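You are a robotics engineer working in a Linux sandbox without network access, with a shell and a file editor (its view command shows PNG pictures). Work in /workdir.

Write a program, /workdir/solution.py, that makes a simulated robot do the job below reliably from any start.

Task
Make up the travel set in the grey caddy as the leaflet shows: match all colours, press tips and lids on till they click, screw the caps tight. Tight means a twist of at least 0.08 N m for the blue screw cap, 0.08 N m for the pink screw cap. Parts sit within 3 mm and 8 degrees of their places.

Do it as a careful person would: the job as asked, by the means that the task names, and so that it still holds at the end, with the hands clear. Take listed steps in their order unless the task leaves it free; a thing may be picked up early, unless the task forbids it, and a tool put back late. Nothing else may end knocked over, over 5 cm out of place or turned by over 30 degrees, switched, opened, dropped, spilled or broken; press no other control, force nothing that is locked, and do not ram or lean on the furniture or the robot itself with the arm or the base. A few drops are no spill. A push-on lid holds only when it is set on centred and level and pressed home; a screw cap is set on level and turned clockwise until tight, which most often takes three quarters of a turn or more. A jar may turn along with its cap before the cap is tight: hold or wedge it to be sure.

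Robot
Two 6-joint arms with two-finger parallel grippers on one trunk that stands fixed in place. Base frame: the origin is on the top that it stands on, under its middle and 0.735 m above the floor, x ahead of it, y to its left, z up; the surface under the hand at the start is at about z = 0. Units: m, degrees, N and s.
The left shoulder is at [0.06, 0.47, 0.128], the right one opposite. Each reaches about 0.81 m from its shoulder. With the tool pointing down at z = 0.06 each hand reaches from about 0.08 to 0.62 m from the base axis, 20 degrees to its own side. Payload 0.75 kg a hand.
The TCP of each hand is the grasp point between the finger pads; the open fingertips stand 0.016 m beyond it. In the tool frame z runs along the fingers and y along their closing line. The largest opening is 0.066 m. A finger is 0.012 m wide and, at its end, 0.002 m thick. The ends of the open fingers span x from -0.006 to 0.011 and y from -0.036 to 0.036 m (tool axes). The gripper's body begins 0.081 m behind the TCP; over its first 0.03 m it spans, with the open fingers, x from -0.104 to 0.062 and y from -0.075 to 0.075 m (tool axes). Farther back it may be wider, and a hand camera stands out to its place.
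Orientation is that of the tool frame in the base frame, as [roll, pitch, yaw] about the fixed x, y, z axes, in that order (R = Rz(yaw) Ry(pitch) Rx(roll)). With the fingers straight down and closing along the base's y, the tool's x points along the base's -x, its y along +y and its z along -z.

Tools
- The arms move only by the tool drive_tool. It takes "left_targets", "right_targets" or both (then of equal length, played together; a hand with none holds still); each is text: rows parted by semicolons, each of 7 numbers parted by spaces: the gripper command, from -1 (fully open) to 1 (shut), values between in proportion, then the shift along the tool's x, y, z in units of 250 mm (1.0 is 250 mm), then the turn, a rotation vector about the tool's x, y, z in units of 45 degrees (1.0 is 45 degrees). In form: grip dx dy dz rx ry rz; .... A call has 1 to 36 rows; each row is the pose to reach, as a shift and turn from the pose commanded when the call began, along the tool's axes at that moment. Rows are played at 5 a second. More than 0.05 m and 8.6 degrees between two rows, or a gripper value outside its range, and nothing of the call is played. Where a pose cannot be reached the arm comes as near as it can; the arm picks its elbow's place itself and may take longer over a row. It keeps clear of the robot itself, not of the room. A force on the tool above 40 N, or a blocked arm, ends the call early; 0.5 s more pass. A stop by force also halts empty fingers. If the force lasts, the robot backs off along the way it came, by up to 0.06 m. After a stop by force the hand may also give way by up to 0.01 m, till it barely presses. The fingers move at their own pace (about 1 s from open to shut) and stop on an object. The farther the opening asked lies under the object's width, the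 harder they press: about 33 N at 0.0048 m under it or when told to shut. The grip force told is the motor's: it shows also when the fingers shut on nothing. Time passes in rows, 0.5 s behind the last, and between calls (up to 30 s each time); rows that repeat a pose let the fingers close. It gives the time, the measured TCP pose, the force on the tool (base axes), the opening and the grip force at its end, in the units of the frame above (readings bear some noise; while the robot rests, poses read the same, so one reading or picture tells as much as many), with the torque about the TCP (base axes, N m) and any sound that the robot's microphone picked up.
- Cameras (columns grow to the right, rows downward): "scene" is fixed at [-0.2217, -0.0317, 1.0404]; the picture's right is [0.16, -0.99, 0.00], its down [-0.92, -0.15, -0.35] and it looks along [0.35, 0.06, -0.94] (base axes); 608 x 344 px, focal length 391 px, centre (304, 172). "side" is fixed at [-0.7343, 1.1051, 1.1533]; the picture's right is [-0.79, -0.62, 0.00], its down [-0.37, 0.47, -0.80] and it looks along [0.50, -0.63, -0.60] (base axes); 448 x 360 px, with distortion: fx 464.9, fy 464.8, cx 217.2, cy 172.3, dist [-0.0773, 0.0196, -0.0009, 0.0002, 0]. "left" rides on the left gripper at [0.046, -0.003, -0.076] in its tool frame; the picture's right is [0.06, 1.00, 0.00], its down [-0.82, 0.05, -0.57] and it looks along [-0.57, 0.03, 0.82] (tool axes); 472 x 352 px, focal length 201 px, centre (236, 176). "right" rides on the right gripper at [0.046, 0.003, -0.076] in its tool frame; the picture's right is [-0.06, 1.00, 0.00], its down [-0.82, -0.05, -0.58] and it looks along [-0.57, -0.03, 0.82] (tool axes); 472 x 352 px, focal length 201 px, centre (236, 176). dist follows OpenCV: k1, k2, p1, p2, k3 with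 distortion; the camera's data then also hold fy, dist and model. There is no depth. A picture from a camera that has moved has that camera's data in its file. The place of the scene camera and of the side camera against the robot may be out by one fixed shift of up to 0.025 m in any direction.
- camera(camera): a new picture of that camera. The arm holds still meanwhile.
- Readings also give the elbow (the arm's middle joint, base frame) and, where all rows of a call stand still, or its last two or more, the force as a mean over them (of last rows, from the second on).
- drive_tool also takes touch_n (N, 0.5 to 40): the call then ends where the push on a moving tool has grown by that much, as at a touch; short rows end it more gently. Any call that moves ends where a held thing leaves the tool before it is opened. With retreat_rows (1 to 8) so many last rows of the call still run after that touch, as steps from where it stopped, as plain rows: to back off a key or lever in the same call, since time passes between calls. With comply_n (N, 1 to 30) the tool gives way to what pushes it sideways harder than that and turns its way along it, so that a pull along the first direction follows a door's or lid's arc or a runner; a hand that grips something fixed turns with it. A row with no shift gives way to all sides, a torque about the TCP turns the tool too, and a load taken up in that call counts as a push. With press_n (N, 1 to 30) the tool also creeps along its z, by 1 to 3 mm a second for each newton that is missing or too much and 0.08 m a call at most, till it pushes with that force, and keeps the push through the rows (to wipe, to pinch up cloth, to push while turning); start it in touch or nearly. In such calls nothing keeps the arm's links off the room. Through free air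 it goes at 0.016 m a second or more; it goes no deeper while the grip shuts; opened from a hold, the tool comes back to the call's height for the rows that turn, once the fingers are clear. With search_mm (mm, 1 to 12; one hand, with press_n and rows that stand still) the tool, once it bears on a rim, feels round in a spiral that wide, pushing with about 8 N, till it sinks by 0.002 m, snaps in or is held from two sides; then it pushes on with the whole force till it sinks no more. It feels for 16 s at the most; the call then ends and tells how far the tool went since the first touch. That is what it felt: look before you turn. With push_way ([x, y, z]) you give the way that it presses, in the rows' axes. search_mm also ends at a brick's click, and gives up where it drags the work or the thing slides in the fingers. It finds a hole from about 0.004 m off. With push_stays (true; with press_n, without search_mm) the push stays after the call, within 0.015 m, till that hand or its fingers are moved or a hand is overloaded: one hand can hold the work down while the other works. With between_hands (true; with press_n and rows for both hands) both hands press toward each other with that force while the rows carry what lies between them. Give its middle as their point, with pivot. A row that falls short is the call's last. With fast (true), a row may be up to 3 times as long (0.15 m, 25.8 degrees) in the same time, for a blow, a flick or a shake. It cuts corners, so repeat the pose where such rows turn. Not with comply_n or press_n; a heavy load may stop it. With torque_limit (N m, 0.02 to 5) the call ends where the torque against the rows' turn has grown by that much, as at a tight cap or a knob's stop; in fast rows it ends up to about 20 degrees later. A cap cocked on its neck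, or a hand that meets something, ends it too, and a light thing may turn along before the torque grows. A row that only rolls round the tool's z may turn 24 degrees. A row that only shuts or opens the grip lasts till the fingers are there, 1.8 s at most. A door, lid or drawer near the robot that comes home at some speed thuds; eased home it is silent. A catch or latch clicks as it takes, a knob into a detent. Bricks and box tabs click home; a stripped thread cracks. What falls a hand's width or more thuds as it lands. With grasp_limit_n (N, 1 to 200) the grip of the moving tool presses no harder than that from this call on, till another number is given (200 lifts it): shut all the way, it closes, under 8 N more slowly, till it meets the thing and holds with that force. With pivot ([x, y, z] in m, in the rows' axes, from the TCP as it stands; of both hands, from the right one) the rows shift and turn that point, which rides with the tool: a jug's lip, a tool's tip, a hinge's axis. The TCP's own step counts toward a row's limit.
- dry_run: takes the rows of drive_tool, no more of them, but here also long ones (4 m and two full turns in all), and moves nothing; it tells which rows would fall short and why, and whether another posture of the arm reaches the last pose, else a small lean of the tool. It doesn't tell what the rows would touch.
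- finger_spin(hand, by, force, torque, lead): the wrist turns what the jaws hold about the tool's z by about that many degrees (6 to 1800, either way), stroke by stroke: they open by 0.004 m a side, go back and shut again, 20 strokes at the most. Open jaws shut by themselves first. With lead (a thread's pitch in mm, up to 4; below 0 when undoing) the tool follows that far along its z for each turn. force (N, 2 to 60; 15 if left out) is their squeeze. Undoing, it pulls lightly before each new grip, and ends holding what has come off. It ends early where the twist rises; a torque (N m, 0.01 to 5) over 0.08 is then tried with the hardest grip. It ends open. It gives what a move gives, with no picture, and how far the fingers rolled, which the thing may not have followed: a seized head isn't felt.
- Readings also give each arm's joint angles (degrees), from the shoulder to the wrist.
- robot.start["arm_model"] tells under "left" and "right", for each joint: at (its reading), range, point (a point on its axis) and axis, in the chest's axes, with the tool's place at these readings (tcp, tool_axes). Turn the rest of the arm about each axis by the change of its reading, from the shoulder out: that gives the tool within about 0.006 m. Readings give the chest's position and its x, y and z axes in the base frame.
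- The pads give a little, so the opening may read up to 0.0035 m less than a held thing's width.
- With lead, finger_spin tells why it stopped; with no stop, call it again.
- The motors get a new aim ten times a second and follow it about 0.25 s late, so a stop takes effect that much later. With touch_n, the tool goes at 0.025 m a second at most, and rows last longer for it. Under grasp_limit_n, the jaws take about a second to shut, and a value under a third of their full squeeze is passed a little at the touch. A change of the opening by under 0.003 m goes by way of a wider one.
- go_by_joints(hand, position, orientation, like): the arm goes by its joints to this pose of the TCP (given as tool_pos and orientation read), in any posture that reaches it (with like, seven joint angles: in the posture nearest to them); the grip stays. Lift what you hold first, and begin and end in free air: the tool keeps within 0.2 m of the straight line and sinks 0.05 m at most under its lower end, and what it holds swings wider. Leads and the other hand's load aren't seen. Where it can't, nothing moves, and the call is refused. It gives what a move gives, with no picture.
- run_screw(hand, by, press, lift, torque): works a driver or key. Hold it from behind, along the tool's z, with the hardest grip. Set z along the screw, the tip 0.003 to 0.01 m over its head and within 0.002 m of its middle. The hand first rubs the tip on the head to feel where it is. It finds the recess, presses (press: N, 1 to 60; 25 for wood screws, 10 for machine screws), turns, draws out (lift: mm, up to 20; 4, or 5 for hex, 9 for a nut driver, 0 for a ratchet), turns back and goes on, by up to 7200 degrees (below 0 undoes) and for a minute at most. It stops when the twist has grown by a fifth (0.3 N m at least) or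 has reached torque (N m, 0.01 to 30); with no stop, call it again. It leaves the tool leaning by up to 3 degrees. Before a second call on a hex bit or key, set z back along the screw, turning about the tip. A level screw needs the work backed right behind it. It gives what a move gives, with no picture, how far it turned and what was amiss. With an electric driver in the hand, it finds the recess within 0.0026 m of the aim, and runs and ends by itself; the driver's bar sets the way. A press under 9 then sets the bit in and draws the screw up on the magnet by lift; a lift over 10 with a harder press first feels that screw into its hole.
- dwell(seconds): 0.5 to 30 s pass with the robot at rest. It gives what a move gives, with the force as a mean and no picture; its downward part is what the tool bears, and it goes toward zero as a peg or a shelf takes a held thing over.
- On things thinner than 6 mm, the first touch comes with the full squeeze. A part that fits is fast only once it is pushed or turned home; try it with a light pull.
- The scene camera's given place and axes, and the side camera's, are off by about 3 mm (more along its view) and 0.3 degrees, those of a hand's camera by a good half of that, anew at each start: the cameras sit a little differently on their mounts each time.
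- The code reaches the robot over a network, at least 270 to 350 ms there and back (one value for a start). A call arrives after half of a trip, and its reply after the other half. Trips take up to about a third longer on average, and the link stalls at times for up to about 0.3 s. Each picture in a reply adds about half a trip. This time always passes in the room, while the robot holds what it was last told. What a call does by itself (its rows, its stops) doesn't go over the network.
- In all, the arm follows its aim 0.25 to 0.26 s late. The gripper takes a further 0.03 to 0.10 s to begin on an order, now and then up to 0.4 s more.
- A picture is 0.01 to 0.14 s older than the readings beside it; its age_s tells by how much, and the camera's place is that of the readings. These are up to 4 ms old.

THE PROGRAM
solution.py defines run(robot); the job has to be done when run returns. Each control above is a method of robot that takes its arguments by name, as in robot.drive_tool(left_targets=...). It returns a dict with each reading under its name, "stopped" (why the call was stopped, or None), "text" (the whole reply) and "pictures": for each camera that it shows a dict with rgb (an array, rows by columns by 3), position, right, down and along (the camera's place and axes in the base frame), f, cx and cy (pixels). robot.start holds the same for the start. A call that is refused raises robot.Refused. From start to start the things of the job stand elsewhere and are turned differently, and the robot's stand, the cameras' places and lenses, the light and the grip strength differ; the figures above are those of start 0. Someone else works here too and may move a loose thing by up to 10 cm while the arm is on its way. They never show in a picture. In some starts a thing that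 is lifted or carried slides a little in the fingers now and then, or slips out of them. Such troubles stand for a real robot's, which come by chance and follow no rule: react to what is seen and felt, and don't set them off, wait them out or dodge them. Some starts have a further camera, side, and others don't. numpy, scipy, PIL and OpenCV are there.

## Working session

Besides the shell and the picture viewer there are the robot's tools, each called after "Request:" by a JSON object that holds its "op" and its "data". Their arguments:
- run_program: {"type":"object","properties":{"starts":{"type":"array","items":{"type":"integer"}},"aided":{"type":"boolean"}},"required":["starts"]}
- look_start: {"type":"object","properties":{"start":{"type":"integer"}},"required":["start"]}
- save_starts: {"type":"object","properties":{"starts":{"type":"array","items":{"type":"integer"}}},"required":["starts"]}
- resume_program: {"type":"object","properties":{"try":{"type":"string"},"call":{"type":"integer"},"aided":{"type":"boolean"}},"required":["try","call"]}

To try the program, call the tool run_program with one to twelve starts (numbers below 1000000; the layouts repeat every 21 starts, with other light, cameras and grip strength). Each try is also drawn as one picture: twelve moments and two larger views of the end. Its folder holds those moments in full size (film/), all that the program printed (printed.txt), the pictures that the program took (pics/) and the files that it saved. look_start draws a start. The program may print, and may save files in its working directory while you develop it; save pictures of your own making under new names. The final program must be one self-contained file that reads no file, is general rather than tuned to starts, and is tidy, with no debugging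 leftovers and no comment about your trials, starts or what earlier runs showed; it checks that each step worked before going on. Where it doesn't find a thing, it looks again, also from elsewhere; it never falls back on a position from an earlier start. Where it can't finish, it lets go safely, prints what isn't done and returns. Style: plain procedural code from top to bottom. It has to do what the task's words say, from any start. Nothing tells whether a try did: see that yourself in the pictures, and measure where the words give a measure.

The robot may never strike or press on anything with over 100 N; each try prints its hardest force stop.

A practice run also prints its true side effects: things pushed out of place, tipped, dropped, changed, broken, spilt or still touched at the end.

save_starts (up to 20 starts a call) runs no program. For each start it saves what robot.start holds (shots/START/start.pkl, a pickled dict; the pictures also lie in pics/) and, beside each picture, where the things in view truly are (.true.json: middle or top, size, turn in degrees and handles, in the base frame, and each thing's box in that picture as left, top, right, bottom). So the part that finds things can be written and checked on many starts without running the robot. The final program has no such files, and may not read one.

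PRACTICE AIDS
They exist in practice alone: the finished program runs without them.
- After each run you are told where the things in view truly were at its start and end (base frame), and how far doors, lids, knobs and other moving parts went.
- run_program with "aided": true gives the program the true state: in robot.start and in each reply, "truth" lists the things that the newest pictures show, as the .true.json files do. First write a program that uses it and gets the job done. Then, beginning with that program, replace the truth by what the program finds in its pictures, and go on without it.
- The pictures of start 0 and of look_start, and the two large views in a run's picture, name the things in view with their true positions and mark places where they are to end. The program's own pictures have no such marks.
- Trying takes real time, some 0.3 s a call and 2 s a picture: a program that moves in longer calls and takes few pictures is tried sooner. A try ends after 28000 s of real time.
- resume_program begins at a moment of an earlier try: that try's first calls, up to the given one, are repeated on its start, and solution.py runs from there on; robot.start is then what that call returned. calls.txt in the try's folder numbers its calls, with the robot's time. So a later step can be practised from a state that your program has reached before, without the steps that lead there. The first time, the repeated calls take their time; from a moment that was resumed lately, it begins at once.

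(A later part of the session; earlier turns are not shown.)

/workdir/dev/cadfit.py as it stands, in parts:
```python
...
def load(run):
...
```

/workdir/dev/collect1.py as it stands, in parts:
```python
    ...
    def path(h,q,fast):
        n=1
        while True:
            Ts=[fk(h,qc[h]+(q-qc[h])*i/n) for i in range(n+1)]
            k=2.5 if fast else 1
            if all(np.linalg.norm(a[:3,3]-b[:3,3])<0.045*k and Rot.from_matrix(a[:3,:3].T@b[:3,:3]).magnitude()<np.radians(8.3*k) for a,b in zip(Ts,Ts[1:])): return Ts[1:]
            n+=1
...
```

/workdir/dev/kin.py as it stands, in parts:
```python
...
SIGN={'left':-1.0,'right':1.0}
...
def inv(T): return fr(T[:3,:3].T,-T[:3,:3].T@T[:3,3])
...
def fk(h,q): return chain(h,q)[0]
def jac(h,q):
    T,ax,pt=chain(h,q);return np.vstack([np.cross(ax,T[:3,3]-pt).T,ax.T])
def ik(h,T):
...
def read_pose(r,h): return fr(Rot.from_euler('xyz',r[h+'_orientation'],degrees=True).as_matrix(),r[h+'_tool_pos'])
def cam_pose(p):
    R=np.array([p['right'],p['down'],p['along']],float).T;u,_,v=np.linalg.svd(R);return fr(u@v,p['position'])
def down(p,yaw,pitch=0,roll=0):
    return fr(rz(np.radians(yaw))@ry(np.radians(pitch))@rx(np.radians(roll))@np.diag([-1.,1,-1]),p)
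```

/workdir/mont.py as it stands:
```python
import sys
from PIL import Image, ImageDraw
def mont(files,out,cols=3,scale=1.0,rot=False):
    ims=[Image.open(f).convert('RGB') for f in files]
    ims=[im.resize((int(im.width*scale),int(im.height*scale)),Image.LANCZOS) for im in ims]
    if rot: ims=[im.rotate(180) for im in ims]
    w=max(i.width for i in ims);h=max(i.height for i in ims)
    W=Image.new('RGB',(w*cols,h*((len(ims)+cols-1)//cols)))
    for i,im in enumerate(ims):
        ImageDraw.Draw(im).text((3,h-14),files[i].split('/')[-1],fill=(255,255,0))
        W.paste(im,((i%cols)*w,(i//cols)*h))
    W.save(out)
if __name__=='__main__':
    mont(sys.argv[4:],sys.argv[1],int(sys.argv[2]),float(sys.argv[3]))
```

```bash
cd /workdir; head -4 runs/004_start6/printed.txt; python3 - <<'EOF'
import pickle,numpy as np
log=pickle.load(open('runs/004_start6/log.pkl','rb'))
print([ (k,v) for k,v in log[0][1].items() if 'tool_pos' in k or 'joint' in k])
for e in log[3:5]:
    print(np.degrees(e[2]).round(1),np.degrees(e[3]).round(1)); print([l for l in e[4]['text'].split('\n') if not l.startswith(('left','chest'))])
for s in range(20):
    st=pickle.load(open(f'shots/{s}/start.pkl','rb'))
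    print(s,[ (v) for k,v in st.items() if 'tool_pos' in k or 'orient' in k], list(st['pictures']))
EOF
python3 - <<'EOF'
from PIL import Image
W=Image.new('RGB',(1800,960))
for s in range(6):
    for j,h in enumerate(('left','right')):
        im=Image.open(f'/workdir/shots/{s}/pics/000_{h}.png').crop((140,110,340,170)).resize((900,160),Image.BICUBIC)
        W.paste(im,(j*900,s*160))
W.save('/workdir/v/a.png')
EOF
```

```text
MOVE left 3 0.9 1.3 [ 0.01  0.04 -0.06 -0.03  0.15 -0.  ] None 
MOVE left 7 1.5 3.6 [-0.03  0.27 -0.12 -0.07 -0.08  0.66] None 
MOVE right 3 1.3 5.2 [ 0.01  0.82 -1.93  0.    1.2   0.11] None 
MOVE right 7 2.4 7.4 [-6.02  4.58 -5.33 -0.44  1.93  6.02] stopped in row 7 (right hand): the arm was blocked (upper arm on something outside); the commanded pose is now the measured one 
[('left_tool_pos', [0.2551, 0.3324, 0.3333]), ('left_joint angles', [35.2, -18.8, 0.0, 89.0, 0.1, 110.8, 35.1]), ('right_tool_pos', [0.395, -0.4689, 0.2024]), ('right_joint angles', [0.2, -3.7, 0.0, 99.3, -0.1, 85.5, 0.1])]
[ 0.2 -3.6 99.2 -0.1 85.6  0.1] [ 2.000e-01 -2.400e+00  7.890e+01 -1.000e-01  1.046e+02  1.000e-01]
['t: 5.2', 'right_tool_pos: [0.3976, -0.4688, 0.3049]', 'right_orientation: [-179.9, -1.2, 180.0]', 'right_ft_force: [-2.3, -0.2, -1.6]', 'right_mean force: [-1.94, -0.17, -0.87]', 'right_torque: [-0.03, -0.05, 0.04]', 'right_grip_width: 0.0661', 'right_finger_force: 0.1', 'right_joint angles: [0.2, -1.5, 0.0, 77.1, -0.1, 105.7, 0.2]', 'right_elbow: [0.1111, -0.4699, 0.4299]', "right joints allow a turn about the tool's z of: [170.0, -170.0]"]
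[ 2.000e-01 -2.400e+00  7.890e+01 -1.000e-01  1.046e+02  1.000e-01] [ 45.  -30.3 114.1  -0.   96.3 -45. ]
['t: 7.4', 'right_tool_pos: [0.2295, -0.3348, 0.261]', 'right_orientation: [179.6, -1.2, -102.1]', 'right_ft_force: [-0.3, -0.4, -2.5]', 'right_mean force: [-4.82, 2.74, 3.58]', 'right_torque: [0.0, -0.02, 0.01]', 'right_grip_width: 0.0661', 'right_finger_force: 0.2', 'right_joint angles: [39.0, -25.7, 0.0, 108.7, -0.5, 98.2, -39.0]', 'right_elbow: [0.0011, -0.5178, 0.424]', "right joints allow a turn about the tool's z of: [210.0, -130.0]", 'the right upper arm leant on something, up to 79 N', 'hardest press of base, trunk or arm so far: 62 N', 'stops so far: 1', 'stopped in row 7 (right hand): the arm was blocked (upper arm on something outside); the commanded pose is now the measured one']
0 [[0.3312, 0.3722, 0.3293], [179.7, -0.9, -179.9], [0.2869, 0.0069, 0.2157], [-178.9, -0.6, -179.5]] ['scene', 'right', 'left', 'side']
1 [[0.284, 0.2128, 0.3033], [179.1, -0.7, 179.9], [0.2845, -0.04, 0.2401], [-178.9, -0.7, -179.5]] ['scene', 'right', 'left', 'side']
2 [[0.2873, 0.016, 0.2163], [178.8, -0.6, 179.4], [0.3285, -0.2584, 0.2532], [-179.3, -0.8, -179.7]] ['scene', 'right', 'left', 'side']
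3 [[0.2833, 0.2131, 0.3001], [179.1, -0.7, 179.9], [0.2875, -0.0004, 0.2169], [-178.8, -0.6, -179.5]] ['scene', 'right', 'left', 'side']
4 [[0.3214, 0.2673, 0.2417], [179.3, -0.9, 179.8], [0.2864, -0.0152, 0.2162], [-178.9, -0.6, -179.4]] ['scene', 'right', 'left', 'side']
5 [[0.3332, 0.1147, 0.2175], [179.0, -0.8, 179.6], [0.3601, -0.2101, 0.218], [-179.3, -0.9, -179.6]] ['scene', 'right', 'left', 'side']
6 [[0.2551, 0.3324, 0.3333], [179.5, -0.8, 180.0], [0.395, -0.4689, 0.2024], [-179.9, -1.1, -179.9]] ['scene', 'right', 'left', 'side']
7 [[0.3168, 0.1565, 0.218], [179.0, -0.8, 179.8], [0.37, -0.1916, 0.2178], [-179.2, -0.9, -179.7]] ['scene', 'right', 'left', 'side']
8 [[0.3601, 0.2113, 0.2193], [179.2, -0.8, 179.8], [0.3358, -0.1042, 0.2181], [-179.0, -0.8, -179.5]] ['scene', 'right', 'left', 'side']
9 [[0.3214, 0.4424, 0.2923], [179.8, -0.9, 179.9], [0.3964, -0.4713, 0.2861], [180.0, -1.0, -180.0]] ['scene', 'right', 'left', 'side']
10 [[0.2978, 0.3834, 0.247], [179.7, -0.9, 179.9], [0.3944, -0.4696, 0.2017], [-179.8, -1.2, -179.8]] ['scene', 'right', 'left', 'side']
11 [[0.2902, 0.2031, 0.2779], [179.2, -0.6, 179.9], [0.2797, -0.0648, 0.2476], [-178.9, -0.7, -179.5]] ['scene', 'right', 'left', 'side']
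12 [[0.3153, 0.2752, 0.2628], [179.4, -0.9, -180.0], [0.345, -0.066, 0.2166], [-179.0, -0.8, -179.5]] ['scene', 'right', 'left', 'side']
13 [[0.2899, 0.2038, 0.3018], [179.2, -0.8, 179.9], [0.3965, -0.4682, 0.2928], [-179.9, -1.1, -180.0]] ['scene', 'right', 'left', 'side']
14 [[0.3409, 0.0908, 0.2176], [178.9, -0.9, 179.7], [0.3033, -0.1808, 0.2771], [-179.1, -0.7, -179.7]] ['scene', 'right', 'left', 'side']
15 [[0.358, 0.283, 0.2581], [179.3, -1.0, 179.9], [0.2879, 0.0045, 0.2162], [-179.0, -0.6, -179.5]] ['scene', 'right', 'left', 'side']
16 [[0.2872, -0.0038, 0.2157], [178.7, -0.7, 179.5], [0.2723, -0.3186, 0.3394], [-179.4, -0.8, 180.0]] ['scene', 'right', 'left', 'side']
17 [[0.3335, 0.1165, 0.2174], [179.0, -0.8, 179.7], [0.3344, -0.1098, 0.2456], [-179.1, -0.6, -179.5]] ['scene', 'right', 'left', 'side']
18 [[0.3361, 0.1077, 0.2175], [179.1, -0.8, 179.8], [0.3556, -0.219, 0.2181], [-179.2, -0.9, -179.7]] ['scene', 'right', 'left', 'side']
19 [[0.3328, 0.1165, 0.2173], [179.0, -0.8, 179.6], [0.3458, -0.235, 0.2589], [-179.3, -0.9, -179.9]] ['scene', 'right', 'left', 'side']
```

View /workdir/v/a.png

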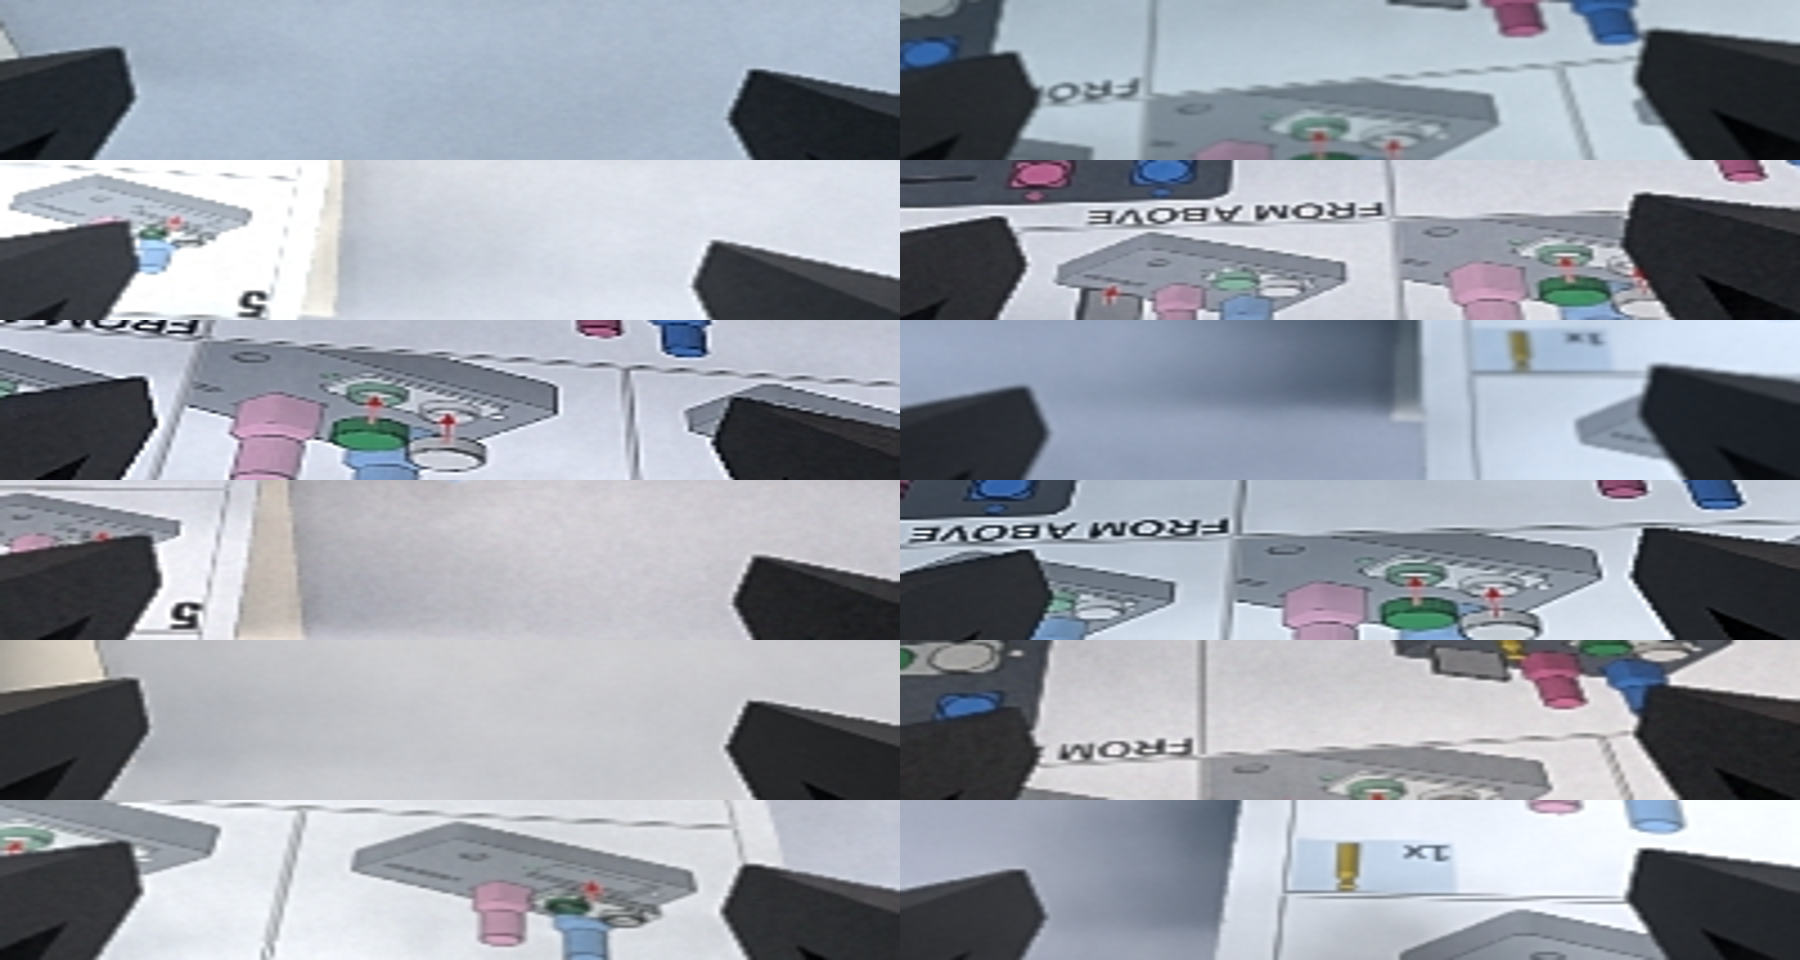

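```bash
cd /workdir; cat > dev/topdown.py <<'EOF'
import sys;sys.path.insert(0,'dev')
from kin import *
import pickle,cv2
def top(p,z=0,S=500,xr=(-0.2,0.65),yr=(-0.9,0.55)):
    x,y=np.meshgrid(np.arange(xr[1],xr[0],-1/S),np.arange(yr[1],yr[0],-1/S),indexing='ij')
    P=(np.stack([x,y,x*0+z],-1)-p['position'])@cam_pose(p)[:3,:3]
    u=(P[...,:2]/P[...,2:]*p['f']+[p['cx']-.5,p['cy']-.5]).astype(np.float32)
    o=cv2.remap(p['rgb'],u,None,cv2.INTER_CUBIC)
    for yy in(-0.6,-0.65,-0.7,-0.75): cv2.line(o,(int((yr[1]-yy)*S),0),(int((yr[1]-yy)*S),60),(255,0,0))
    return o
if __name__=='__main__':
    ims=[top(pickle.load(open(f'shots/{s}/start.pkl','rb'))['pictures']['scene'],S=400) for s in (0,1,4,6,8,9,10,12,13,16,17,19)]
    cv2.imwrite('v/a.png',np.vstack([np.hstack(ims[i:i+3]) for i in(0,3,6,9)])[...,::-1])
EOF
python3 dev/topdown.py
```

```text
(no output)
```

View /workdir/v/a.png

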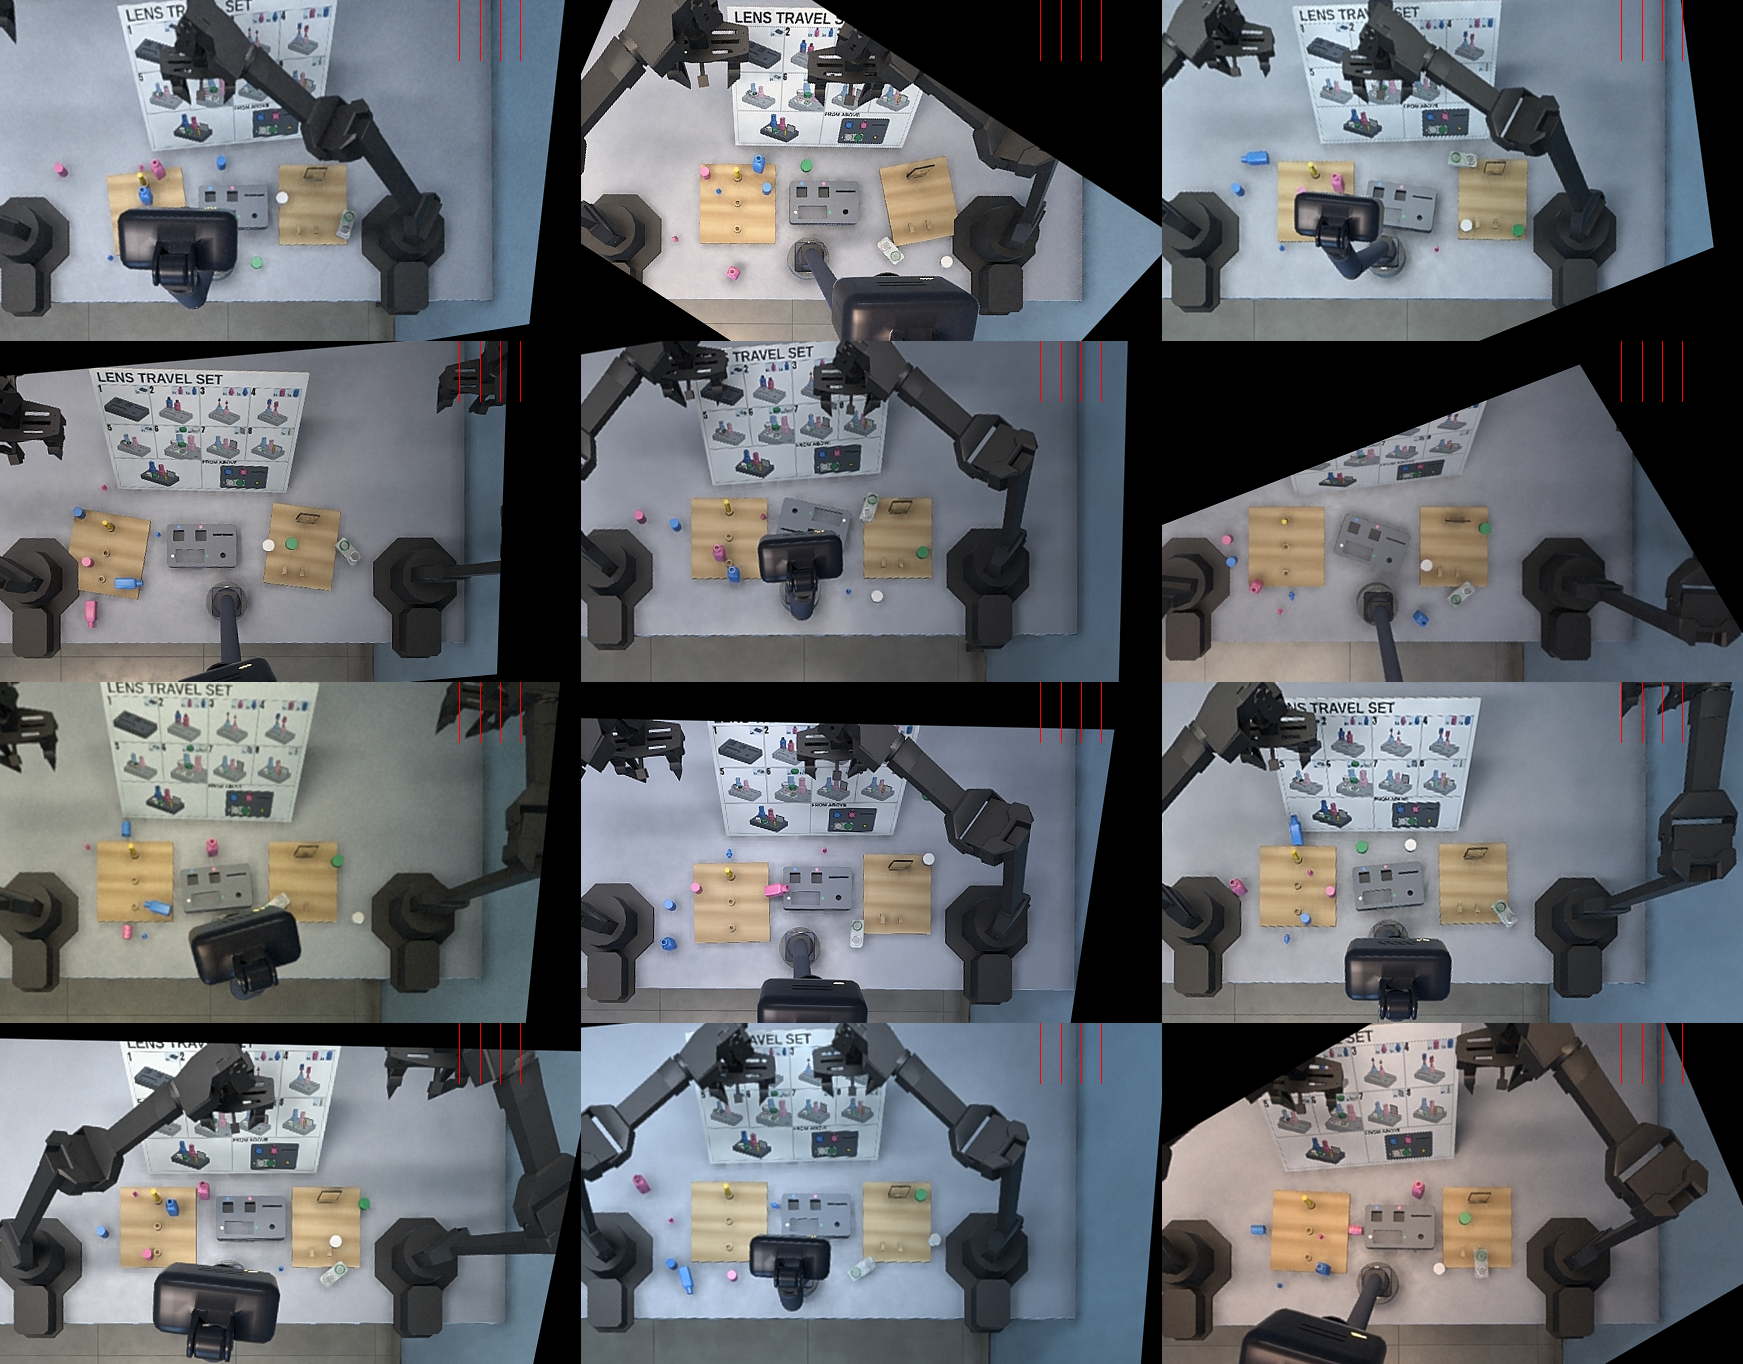

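```bash
cd /workdir; cat > dev/exp2.py <<'EOF'
import time,pickle
def run(robot):
    rng=np.random.default_rng(1)
    cmd={h:read_pose(robot.start,h) for h in SIGN}
    qc={h:ik(h,cmd[h]) for h in SIGN}
    log=[('start',robot.start)]
    out=open('out.txt','w')
    def P(*a): print(*a,file=out,flush=True)
    def rows(h,Ts,g):
        o=[]
        for T in Ts:
            D=inv(cmd[h])@T;o.append(' '.join('%.6f'%v for v in [g,*(D[:3,3]/0.25),*(Rot.from_matrix(D[:3,:3]).as_rotvec(degrees=True)/45)]))
        return ';'.join(o)
    def path(h,q,fast):
        n=1
        while True:
            Ts=[fk(h,qc[h]+(q-qc[h])*i/n) for i in range(n+1)]
            k=2.5 if fast else 1
            if all(np.linalg.norm(a[:3,3]-b[:3,3])<0.045*k and Rot.from_matrix(a[:3,:3].T@b[:3,:3]).magnitude()<np.radians(8.3*k) for a,b in zip(Ts,Ts[1:])): return Ts[1:]
            n+=1
    def extra(r): return [l for l in r['text'].split('\n') if not l.startswith(('left_','right_','chest','t:','right joints','left joints'))]
    def rep(tag,h,r,t):
        P(tag,h,'real %.1f'%(time.time()-t),r['t'],'dq',np.round(np.degrees(ik(h,read_pose(r,h))-qc[h]),2),r[h+'_tool_pos'],r[h+'_ft_force'],r.get(h+'_mean force'),r[h+'_grip_width'],extra(r))
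    def mv(h,q,g=-1,fast=True,hold=2,tag='move',**k):
        Ts=path(h,q,fast);Ts+=[Ts[-1]]*hold
        t=time.time();r=robot.drive_tool(**{h+'_targets':rows(h,Ts,g)},**({'fast':True} if fast else {}),**k)
        log.append((tag,h,qc[h].copy(),q.copy(),r))
        cmd[h]=Ts[-1];qc[h]=q
        rep(tag,h,r,t);return r
    def gj(h,T):
        t=time.time();q=ik(h,T)
        r=robot.go_by_joints(hand=h,position=[float(v) for v in T[:3,3]],orientation=[float(v) for v in Rot.from_matrix(T[:3,:3]).as_euler('xyz',degrees=True)])
        log.append(('gj',h,qc[h].copy(),q.copy(),r));cmd[h]=T;qc[h]=q;rep('gj',h,r,t)
    def dw(h,s):
        t=time.time();r=robot.dwell(seconds=s);log.append(('dwell',h,qc[h].copy(),qc[h].copy(),r));rep('dwell',h,r,t)
    def cam(h):
        r=robot.camera(camera=h);log.append(('cam',h,r))
    gj('right',down([0.17,-0.1,0.16],90));dw('right',0.5);dw('right',1);dw('right',3)
    gj('left',down([0.2,0.3,0.22],-90));dw('left',0.5);dw('left',1)
    mv('left',ik('left',down([0.19,0.2,0.22],-90,-50)))
    for y in(90,45,0,-45,135,180):
        mv('right',ik('right',down([0.17,-0.08,0.14],y)));cam('left')
    mv('right',ik('right',down([0.17,-0.08,0.14],180)),1,hold=5);cam('left')
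    mv('right',ik('right',down([0.17,-0.08,0.14],90)),1,hold=2);cam('left');cam('side');cam('scene')
    mv('left',ik('left',down([0.2,0.3,0.22],-90)))
    for g in(1,0.8,0.6,0.4,0.2,0,-0.5,-1):
        mv('right',ik('right',down([0.2,-0.35,0.14],-60)),g,hold=3);cam('right')
    q0=ik('right',down([0.13,-0.08,0.07],90));mv('right',q0,1)
    for i in range(50):
        a=[0.15,0.4,1.0,3][rng.integers(4)]
        q=qc['right']+np.radians(rng.normal(0,a,6))*[0.5,0.4,0.4,1,1,1]+(q0-qc['right'])*0.5
        if fk('right',q)[2,3]<0.052: continue
        mv('right',q,1,fast=False,hold=int(rng.integers(0,3)),tag='step')
        if i%5==0: dw('right',1)
    gj('right',down([0.13,-0.08,0.06],90))
    for z in(0.05,0.045,0.04,0.035,0.03,0.025,0.02,0.03,0.04,0.06):
        mv('right',ik('right',down([0.13,-0.08,z],90)),1,fast=False,hold=3,tag='push')
    mv('right',ik('right',down([0.13,-0.08,0.03],90)),1,fast=False,hold=0,tag='touch',touch_n=3);dw('right',1)
    t=time.time();r=robot.drive_tool(right_targets=';'.join(['1 0 0 0 0 0 0']*8),press_n=10);rep('press','right',r,t);dw('right',1)
    t=time.time();r=robot.drive_tool(right_targets=';'.join(['1 0 0 0 0 0 0']*8),press_n=10,search_mm=3);rep('search','right',r,t);dw('right',1)
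    t=time.time();r=robot.drive_tool(right_targets='1 0 0 -0.1 0 0 0');rep('up','right',r,t);dw('right',1)
    pickle.dump(log,open('log.pkl','wb'))
EOF
cat dev/kin.py dev/exp2.py > solution.py
```

```text
(no output)
```

Request:
{"op": "run_program", "data": {"starts": [0]}}

```text
start 0: the program ran to its end; ended at 187 s after 123 calls; force stops 1, the hardest at 49 N; side effects: none; picture: runs/005_start0/film.png
truly, at the start (base frame, m): travel caddy middle [0.13, -0.046, 0.014], turned -90.0 degrees; blue dropper bottle middle [0.154, 0.168, 0.041], turned -92.0 degrees; pink dropper bottle middle [0.218, 0.138, 0.041], turned -52.0 degrees; flat lens case middle [0.088, -0.326, 0.017], turned -17.0 degrees; pocket mirror middle [0.206, -0.245, 0.037], turned -90.0 degrees; lens applicator middle [0.191, 0.175, 0.038], turned -83.0 degrees; blue screw cap middle [0.242, -0.016, 0.016], turned 165.0 degrees; pink dropper tip middle [0.233, 0.184, 0.012], turned 163.0 degrees; pink screw cap middle [0.226, 0.383, 0.016], turned 120.0 degrees; white press lid middle [0.153, -0.167, 0.014], turned -132.0 degrees; green press lid middle [-0.004, -0.104, 0.006], turned 149.0 degrees; travel set leaflet middle [0.391, -0.043, 0.133], turned -85.0 degrees; first travel set parts board middle [0.126, 0.167, 0.01], turned -83.0 degrees; second travel set parts board middle [0.14, -0.245, 0.011], turned -90.0 degrees
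truly, at the end (base frame, m): travel caddy middle [0.13, -0.045, 0.014], turned -90.0 degrees; blue dropper bottle middle [0.154, 0.168, 0.041], turned -92.0 degrees; pink dropper bottle middle [0.218, 0.138, 0.041], turned -52.0 degrees; flat lens case middle [0.088, -0.326, 0.017], turned -17.0 degrees; pocket mirror middle [0.206, -0.245, 0.037], turned -90.0 degrees; lens applicator middle [0.191, 0.175, 0.038], turned -83.0 degrees; blue screw cap middle [0.242, -0.016, 0.016], turned 165.0 degrees; pink screw cap middle [0.226, 0.383, 0.016], turned 120.0 degrees; white press lid middle [0.153, -0.167, 0.014], turned -132.0 degrees; green press lid middle [-0.004, -0.104, 0.006], turned 149.0 degrees; second travel set parts board middle [0.14, -0.245, 0.011], turned -90.0 degrees; travel set leaflet middle [0.391, -0.043, 0.133], turned -85.0 degrees; first travel set parts board middle [0.126, 0.167, 0.01], turned -83.0 degrees
```

```bash
cd /workdir; R=$(ls -d runs/* | tail -1); grep -v "^step\|^move" $R/out.txt | cut -c1-330; grep "^move" $R/out.txt | cut -c1-250 | tail -11
```

```text
gj right real 2.7 2.4 dq [-0.13  1.62 -0.12 -0.18  0.22  0.71] [0.1716, -0.0999, 0.1497] [2.1, 3.4, 0.6] None 0.066 []
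dwell right real 1.4 3.7 dq [-0.16  1.44  0.15 -0.07  0.07  0.16] [0.1712, -0.1006, 0.1496] [0.4, 3.2, 0.8] [0.91, 3.25, 0.6] 0.066 []
dwell right real 1.7 5.6 dq [-0.15  1.41  0.16 -0.07  0.08  0.17] [0.1711, -0.1007, 0.1497] [1.1, 3.2, -0.4] [0.88, 2.95, 0.06] 0.066 []
dwell right real 4.4 9.4 dq [-0.14  1.35  0.25 -0.07  0.06  0.18] [0.1709, -0.101, 0.1497] [1.6, 2.3, 0.2] [0.75, 2.55, 0.2] 0.066 []
gj left real 2.2 11.2 dq [-0.31  0.61  0.14 -0.05  0.1   0.69] [0.2011, 0.3008, 0.2169] [0.7, -1.5, 0.7] None 0.066 []
dwell left real 2.0 12.5 dq [-0.29  0.57  0.25 -0.05  0.04  0.62] [0.2009, 0.3009, 0.2165] [1.4, -0.8, 0.7] [1.46, -1.36, 1.15] 0.066 []
dwell left real 2.0 14.3 dq [-0.4   0.57  0.29  0.03  0.06  0.5 ] [0.2009, 0.3012, 0.2163] [1.0, -1.0, 1.0] [1.34, -1.08, 1.17] 0.066 []
dwell right real 2.2 65.0 dq [-0.19  0.46  0.84  0.07 -0.03  0.2 ] [0.128, -0.0845, 0.0636] [0.2, -2.7, 0.4] [-0.35, -2.5, -0.14] 0.0 []
dwell right real 2.5 72.2 dq [ 0.03  0.97  0.63 -0.03  0.26  0.1 ] [0.1295, -0.0862, 0.0604] [-0.5, -0.4, -1.5] [-0.06, -0.6, -0.26] 0.0 []
dwell right real 2.9 80.7 dq [-0.36  1.15  0.41  0.04 -0.13 -0.4 ] [0.1319, -0.0829, 0.0615] [0.6, 2.0, -0.8] [0.46, 0.86, -0.69] 0.0 []
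dwell right real 2.2 88.9 dq [ 0.17  1.49  0.2  -0.06  0.13 -0.35] [0.1391, -0.0885, 0.0614] [0.5, 3.4, -0.6] [0.39, 3.4, -0.55] 0.0 []
dwell right real 2.0 97.1 dq [ 0.18  0.41  0.85 -0.12  0.08 -0.19] [0.1275, -0.0855, 0.0639] [-1.3, -2.1, 0.1] [-0.39, -2.82, 0.19] 0.0 []
dwell right real 2.6 105.2 dq [ 0.44  0.65  0.48 -0.29 -0.01  0.05] [0.1256, -0.0885, 0.0664] [-0.7, -1.7, 1.1] [-0.35, -1.57, 0.49] 0.0 []
dwell right real 2.3 113.1 dq [ 0.41  1.53  0.68 -0.29  0.25 -0.12] [0.1289, -0.0855, 0.0553] [0.8, -0.1, -2.4] [-0.13, -0.02, -1.9] 0.0 []
dwell right real 2.0 121.1 dq [ 0.3   1.22  0.65 -0.22 -0.18 -0.14] [0.1329, -0.0827, 0.0577] [0.1, -0.7, -1.6] [-0.08, 0.2, -0.67] 0.0 []
dwell right real 1.9 128.8 dq [-0.1   1.45  0.15  0.    0.01 -0.24] [0.1417, -0.0795, 0.0594] [0.7, 2.7, -0.6] [0.81, 3.11, -0.62] 0.0 []
dwell right real 2.2 136.2 dq [-0.09  1.56  0.63  0.09 -0.17  0.17] [0.1425, -0.0986, 0.0692] [-0.6, 1.2, -1.0] [0.07, 1.06, -1.68] 0.0 []
gj right real 1.7 141.6 dq [-0.41  0.24  0.07  0.05 -0.   -0.43] [0.1325, -0.0812, 0.058] [0.6, 0.6, 1.2] None 0.0 []
push right real 2.3 143.3 dq [-0.39  0.36  0.    0.12  0.16 -0.45] [0.1321, -0.0815, 0.0475] [0.3, 0.5, 1.9] [0.48, 0.46, 1.19] 0.0 []
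push right real 2.4 145.0 dq [-0.38  0.09 -0.16  0.12  0.6  -0.44] [0.132, -0.0816, 0.0451] [0.4, -2.0, 11.6] [0.75, -1.7, 9.68] 0.0 []
push right real 3.2 146.6 dq [-0.36 -0.58 -0.25  0.07  1.04 -0.39] [0.132, -0.0816, 0.0451] [0.2, -6.0, 18.6] [0.22, -5.88, 17.68] 0.0 []
push right real 2.9 148.2 dq [-0.38 -1.18 -0.41  0.11  1.61 -0.44] [0.132, -0.0816, 0.045] [0.1, -9.0, 26.6] [-0.71, -9.27, 25.98] 0.0 []
push right real 3.3 149.8 dq [-0.32 -1.77 -0.64  0.02  2.3  -0.33] [0.1319, -0.0816, 0.045] [-1.1, -12.5, 36.6] [-1.66, -13.17, 35.9] 0.0 []
push right real 2.0 151.0 dq [-0.32 -2.33 -0.92 -0.07  3.03 -0.38] [0.1322, -0.0814, 0.0451] [-0.5, -0.1, 0.0] None 0.0 ['stops so far: 1, the hardest at 49 N', 'stopped in row 2 (right hand): the force on the tool passed its limit at 49 N (the readings are from after the stop); the commanded pose is now the measured one']
push right real 2.6 152.6 dq [-0.32 -2.87 -1.21 -0.07  3.86 -0.38] [0.1322, -0.0814, 0.0451] [-0.4, -1.9, 6.4] [-0.16, -2.69, 6.9] 0.0 ['stops so far: 1, the hardest at 49 N']
push right real 2.4 154.2 dq [-0.31 -1.84 -0.67 -0.06  3.32 -0.39] [0.1315, -0.0848, 0.0457] [0.2, -1.2, -1.1] [-0.22, -0.74, -1.11] 0.0 ['stops so far: 1, the hardest at 49 N']
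push right real 2.3 155.9 dq [-0.29 -1.48 -0.64 -0.12  3.21 -0.33] [0.1314, -0.0855, 0.0531] [-0.2, -0.2, -1.8] [0.15, 0.1, -1.67] 0.0 ['stops so far: 1, the hardest at 49 N']
push right real 1.9 157.5 dq [-0.32 -1.19 -0.82 -0.12  3.11 -0.37] [0.1317, -0.0851, 0.0721] [0.6, 0.0, -1.5] [0.23, 0.03, -2.05] 0.0 ['stops so far: 1, the hardest at 49 N']
touch right real 2.9 159.5 dq [-0.29 -2.78 -1.28 -0.08  3.33 -0.35] [0.1323, -0.0799, 0.0549] [-0.1, -0.2, 1.3] None 0.0 ['stops so far: 1, the hardest at 49 N']
dwell right real 2.0 161.4 dq [-0.25 -2.71 -1.18 -0.1   3.27 -0.3 ] [0.132, -0.0803, 0.054] [-0.1, 0.6, 0.6] [0.17, 0.03, 0.87] 0.0 ['stops so far: 1, the hardest at 49 N']
press right real 3.8 163.8 dq [-0.25 -1.97 -0.37 -0.06  1.51 -0.32] [0.1319, -0.0802, 0.0452] [-0.2, -1.1, 7.9] [0.06, -2.1, 9.65] 0.0 ['stops so far: 1, the hardest at 49 N']
dwell right real 4.6 165.6 dq [-0.2  -1.98 -0.35 -0.18  1.49 -0.2 ] [0.1319, -0.0802, 0.0452] [0.5, -1.5, 8.0] [0.34, -1.5, 7.39] 0.0 ['stops so far: 1, the hardest at 49 N']
search right real 31.7 182.6 dq [-0.27 -1.47 -1.12  0.04  2.39 -0.29] [0.1319, -0.0793, 0.0451] [-1.5, -8.1, 9.7] [0.31, -1.71, 9.17] 0.0 ['the right tool went since the first touch: [-0.0001, 0.0009, -0.0001]', 'stops so far: 1, the hardest at 49 N']
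dwell right real 3.6 184.5 dq [-0.27 -1.47 -1.12  0.04  2.39 -0.29] [0.1319, -0.0793, 0.0451] [-1.1, -8.3, 8.6] [-1.28, -7.92, 9.28] 0.0 ['stops so far: 1, the hardest at 49 N']
up right real 1.8 185.5 dq [-0.25 -2.16 -2.78 -0.11  6.04 -0.19] [0.1319, -0.081, 0.0575] [0.5, -0.3, -1.5] None 0.0 ['stops so far: 1, the hardest at 49 N']
dwell right real 2.3 187.3 dq [-0.27 -2.22 -2.91 -0.09  6.13 -0.23] [0.1321, -0.0805, 0.0585] [0.2, -0.4, -2.5] [0.18, 0.02, -1.83] 0.0 ['stops so far: 1, the hardest at 49 N']
move right real 2.6 36.3 dq [-0.1   0.56  0.66 -0.02 -0.08 -0.4 ] [0.17, -0.0829, 0.1327] [-0.2, -0.5, -0.3] [0.04, -0.94, -0.11] 0.0 []
move left real 2.8 39.6 dq [-0.45  0.2   0.85  0.15 -0.14 -0.55] [0.1995, 0.3025, 0.2148] [-1.5, 1.3, -1.2] [-0.34, 1.95, -1.18] 0.066 []
move right real 3.5 42.6 dq [-0.37  0.2   0.31  0.09 -0.01 -1.09] [0.1995, -0.3516, 0.1378] [0.7, 1.3, 0.1] [1.02, 1.4, 0.75] 0.0 []
move right real 2.5 45.0 dq [-0.4   0.26  0.31 -0.1   0.06 -0.68] [0.1998, -0.3523, 0.1376] [0.8, -0.5, 0.5] [1.02, 0.37, 0.55] 0.006 []
move right real 2.4 47.3 dq [-0.37  0.21  0.4  -0.1   0.01 -0.54] [0.1995, -0.3524, 0.1373] [1.0, 1.4, -0.5] [1.05, 1.43, 0.78] 0.013 []
move right real 2.7 49.7 dq [-0.46  0.16  0.46  0.   -0.   -0.76] [0.1993, -0.3525, 0.1372] [0.8, 1.5, -1.1] [0.73, 1.48, 0.37] 0.02 []
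move right real 2.3 51.8 dq [-0.55  0.06  0.51  0.11  0.01 -0.78] [0.199, -0.3527, 0.1372] [1.4, 1.5, -0.2] [0.93, 1.41, 0.27] 0.026 []
move right real 2.2 54.1 dq [-0.53  0.11  0.49  0.12  0.1  -0.76] [0.1988, -0.3527, 0.1372] [0.0, 0.7, -0.3] [0.24, 0.59, -0.09] 0.033 []
move right real 2.0 56.3 dq [-0.5   0.12  0.5  -0.06  0.2  -0.69] [0.1988, -0.3534, 0.1371] [-0.1, -0.2, -0.5] [0.12, 0.05, 0.06] 0.049 []
move right real 2.3 58.7 dq [-0.55  0.08  0.52  0.04  0.2  -0.76] [0.1986, -0.3533, 0.1371] [-0.3, 1.2, -0.2] [0.16, 0.36, 0.01] 0.066 []
move right real 3.7 61.9 dq [-0.01  0.48  0.76 -0.03  0.07  0.41] [0.1292, -0.0852, 0.0632] [0.2, -3.8, -0.4] [-0.67, -2.38, -0.28] 0.0 []
```

```bash
cd /workdir; cat > t3.py <<'EOF'
import sys;sys.path.insert(0,'dev')
from kin import *
import pickle,cv2
np.set_printoptions(precision=2,suppress=True,linewidth=190)
log=pickle.load(open('runs/005_start0/log.pkl','rb'))
h='right';prev=None;D=[];TA=[]
for e in log[1:]:
    if e[0]=='cam' or e[1]!=h: continue
    r=e[4];q=ik(h,read_pose(r,h))
    if e[0] in('step',): D.append((np.degrees(e[3]-prev),np.degrees(q-prev)))
    if e[0] in('step','dwell','push') and 'stops so far' not in r['text']:
        w=np.r_[r.get(h+'_mean force',r[h+'_ft_force']),r[h+'_torque']];TA.append((np.degrees(q-e[3]),jac(h,q).T@w))
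    prev=q
D=np.array(D);TA=np.array(TA)
im=np.full((760,1800,3),255,np.uint8)
for j in range(6):
    ox=150+300*j
    for oy in(190,570):
        cv2.line(im,(ox-145,oy),(ox+145,oy),(0,0,0));cv2.line(im,(ox,oy-180),(ox,oy+180),(0,0,0))
        for k in(-2,-1,1,2): cv2.line(im,(ox+60*k,oy-5),(ox+60*k,oy+5),(0,0,0));cv2.line(im,(ox-5,oy+60*k),(ox+5,oy+60*k),(0,0,0))
    for a,b in zip(D[:,0,j],D[:,1,j]):
        if abs(a)<2.4: cv2.circle(im,(int(ox+60*a),int(190-60*b)),3,(255,0,0),-1)
    for a,b in zip(TA[:,0,j],TA[:,1,j]): cv2.circle(im,(int(ox+60*a),int(570-60*b*[1,.3,.5,5,5,10][j])),3,(0,0,255),-1)
    A=np.polyfit(TA[:,0,j],TA[:,1,j],1);print(j,A,A[0]*57.3,np.std(TA[:,1,j]-np.polyval(A,TA[:,0,j]))/A[0])
cv2.imwrite('v/a.png',im)
EOF
python3 t3.py; P=runs/005_start0/pics; python3 mont.py v/b.png 4 1 $(ls $P/*_left.png | sed -n '2,9p') $(ls $P/*_right.png | sed -n '2,9p')
```

```text
0 [ 0.3  -0.01] 17.40097810895921 0.5098318874293508
1 [ 2.36 -2.49] 134.945991015317 0.5896106072272861
2 [ 2.32 -1.18] 133.04617293697964 0.20970912887528642
3 [-0.05 -0.03] -2.6076082984218854 -1.8353670489482992
4 [ 1.05 -0.08] 60.13829000330295 0.4614419103131444
5 [ 0.09 -0.  ] 5.401488271526404 0.29726672317714553
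```

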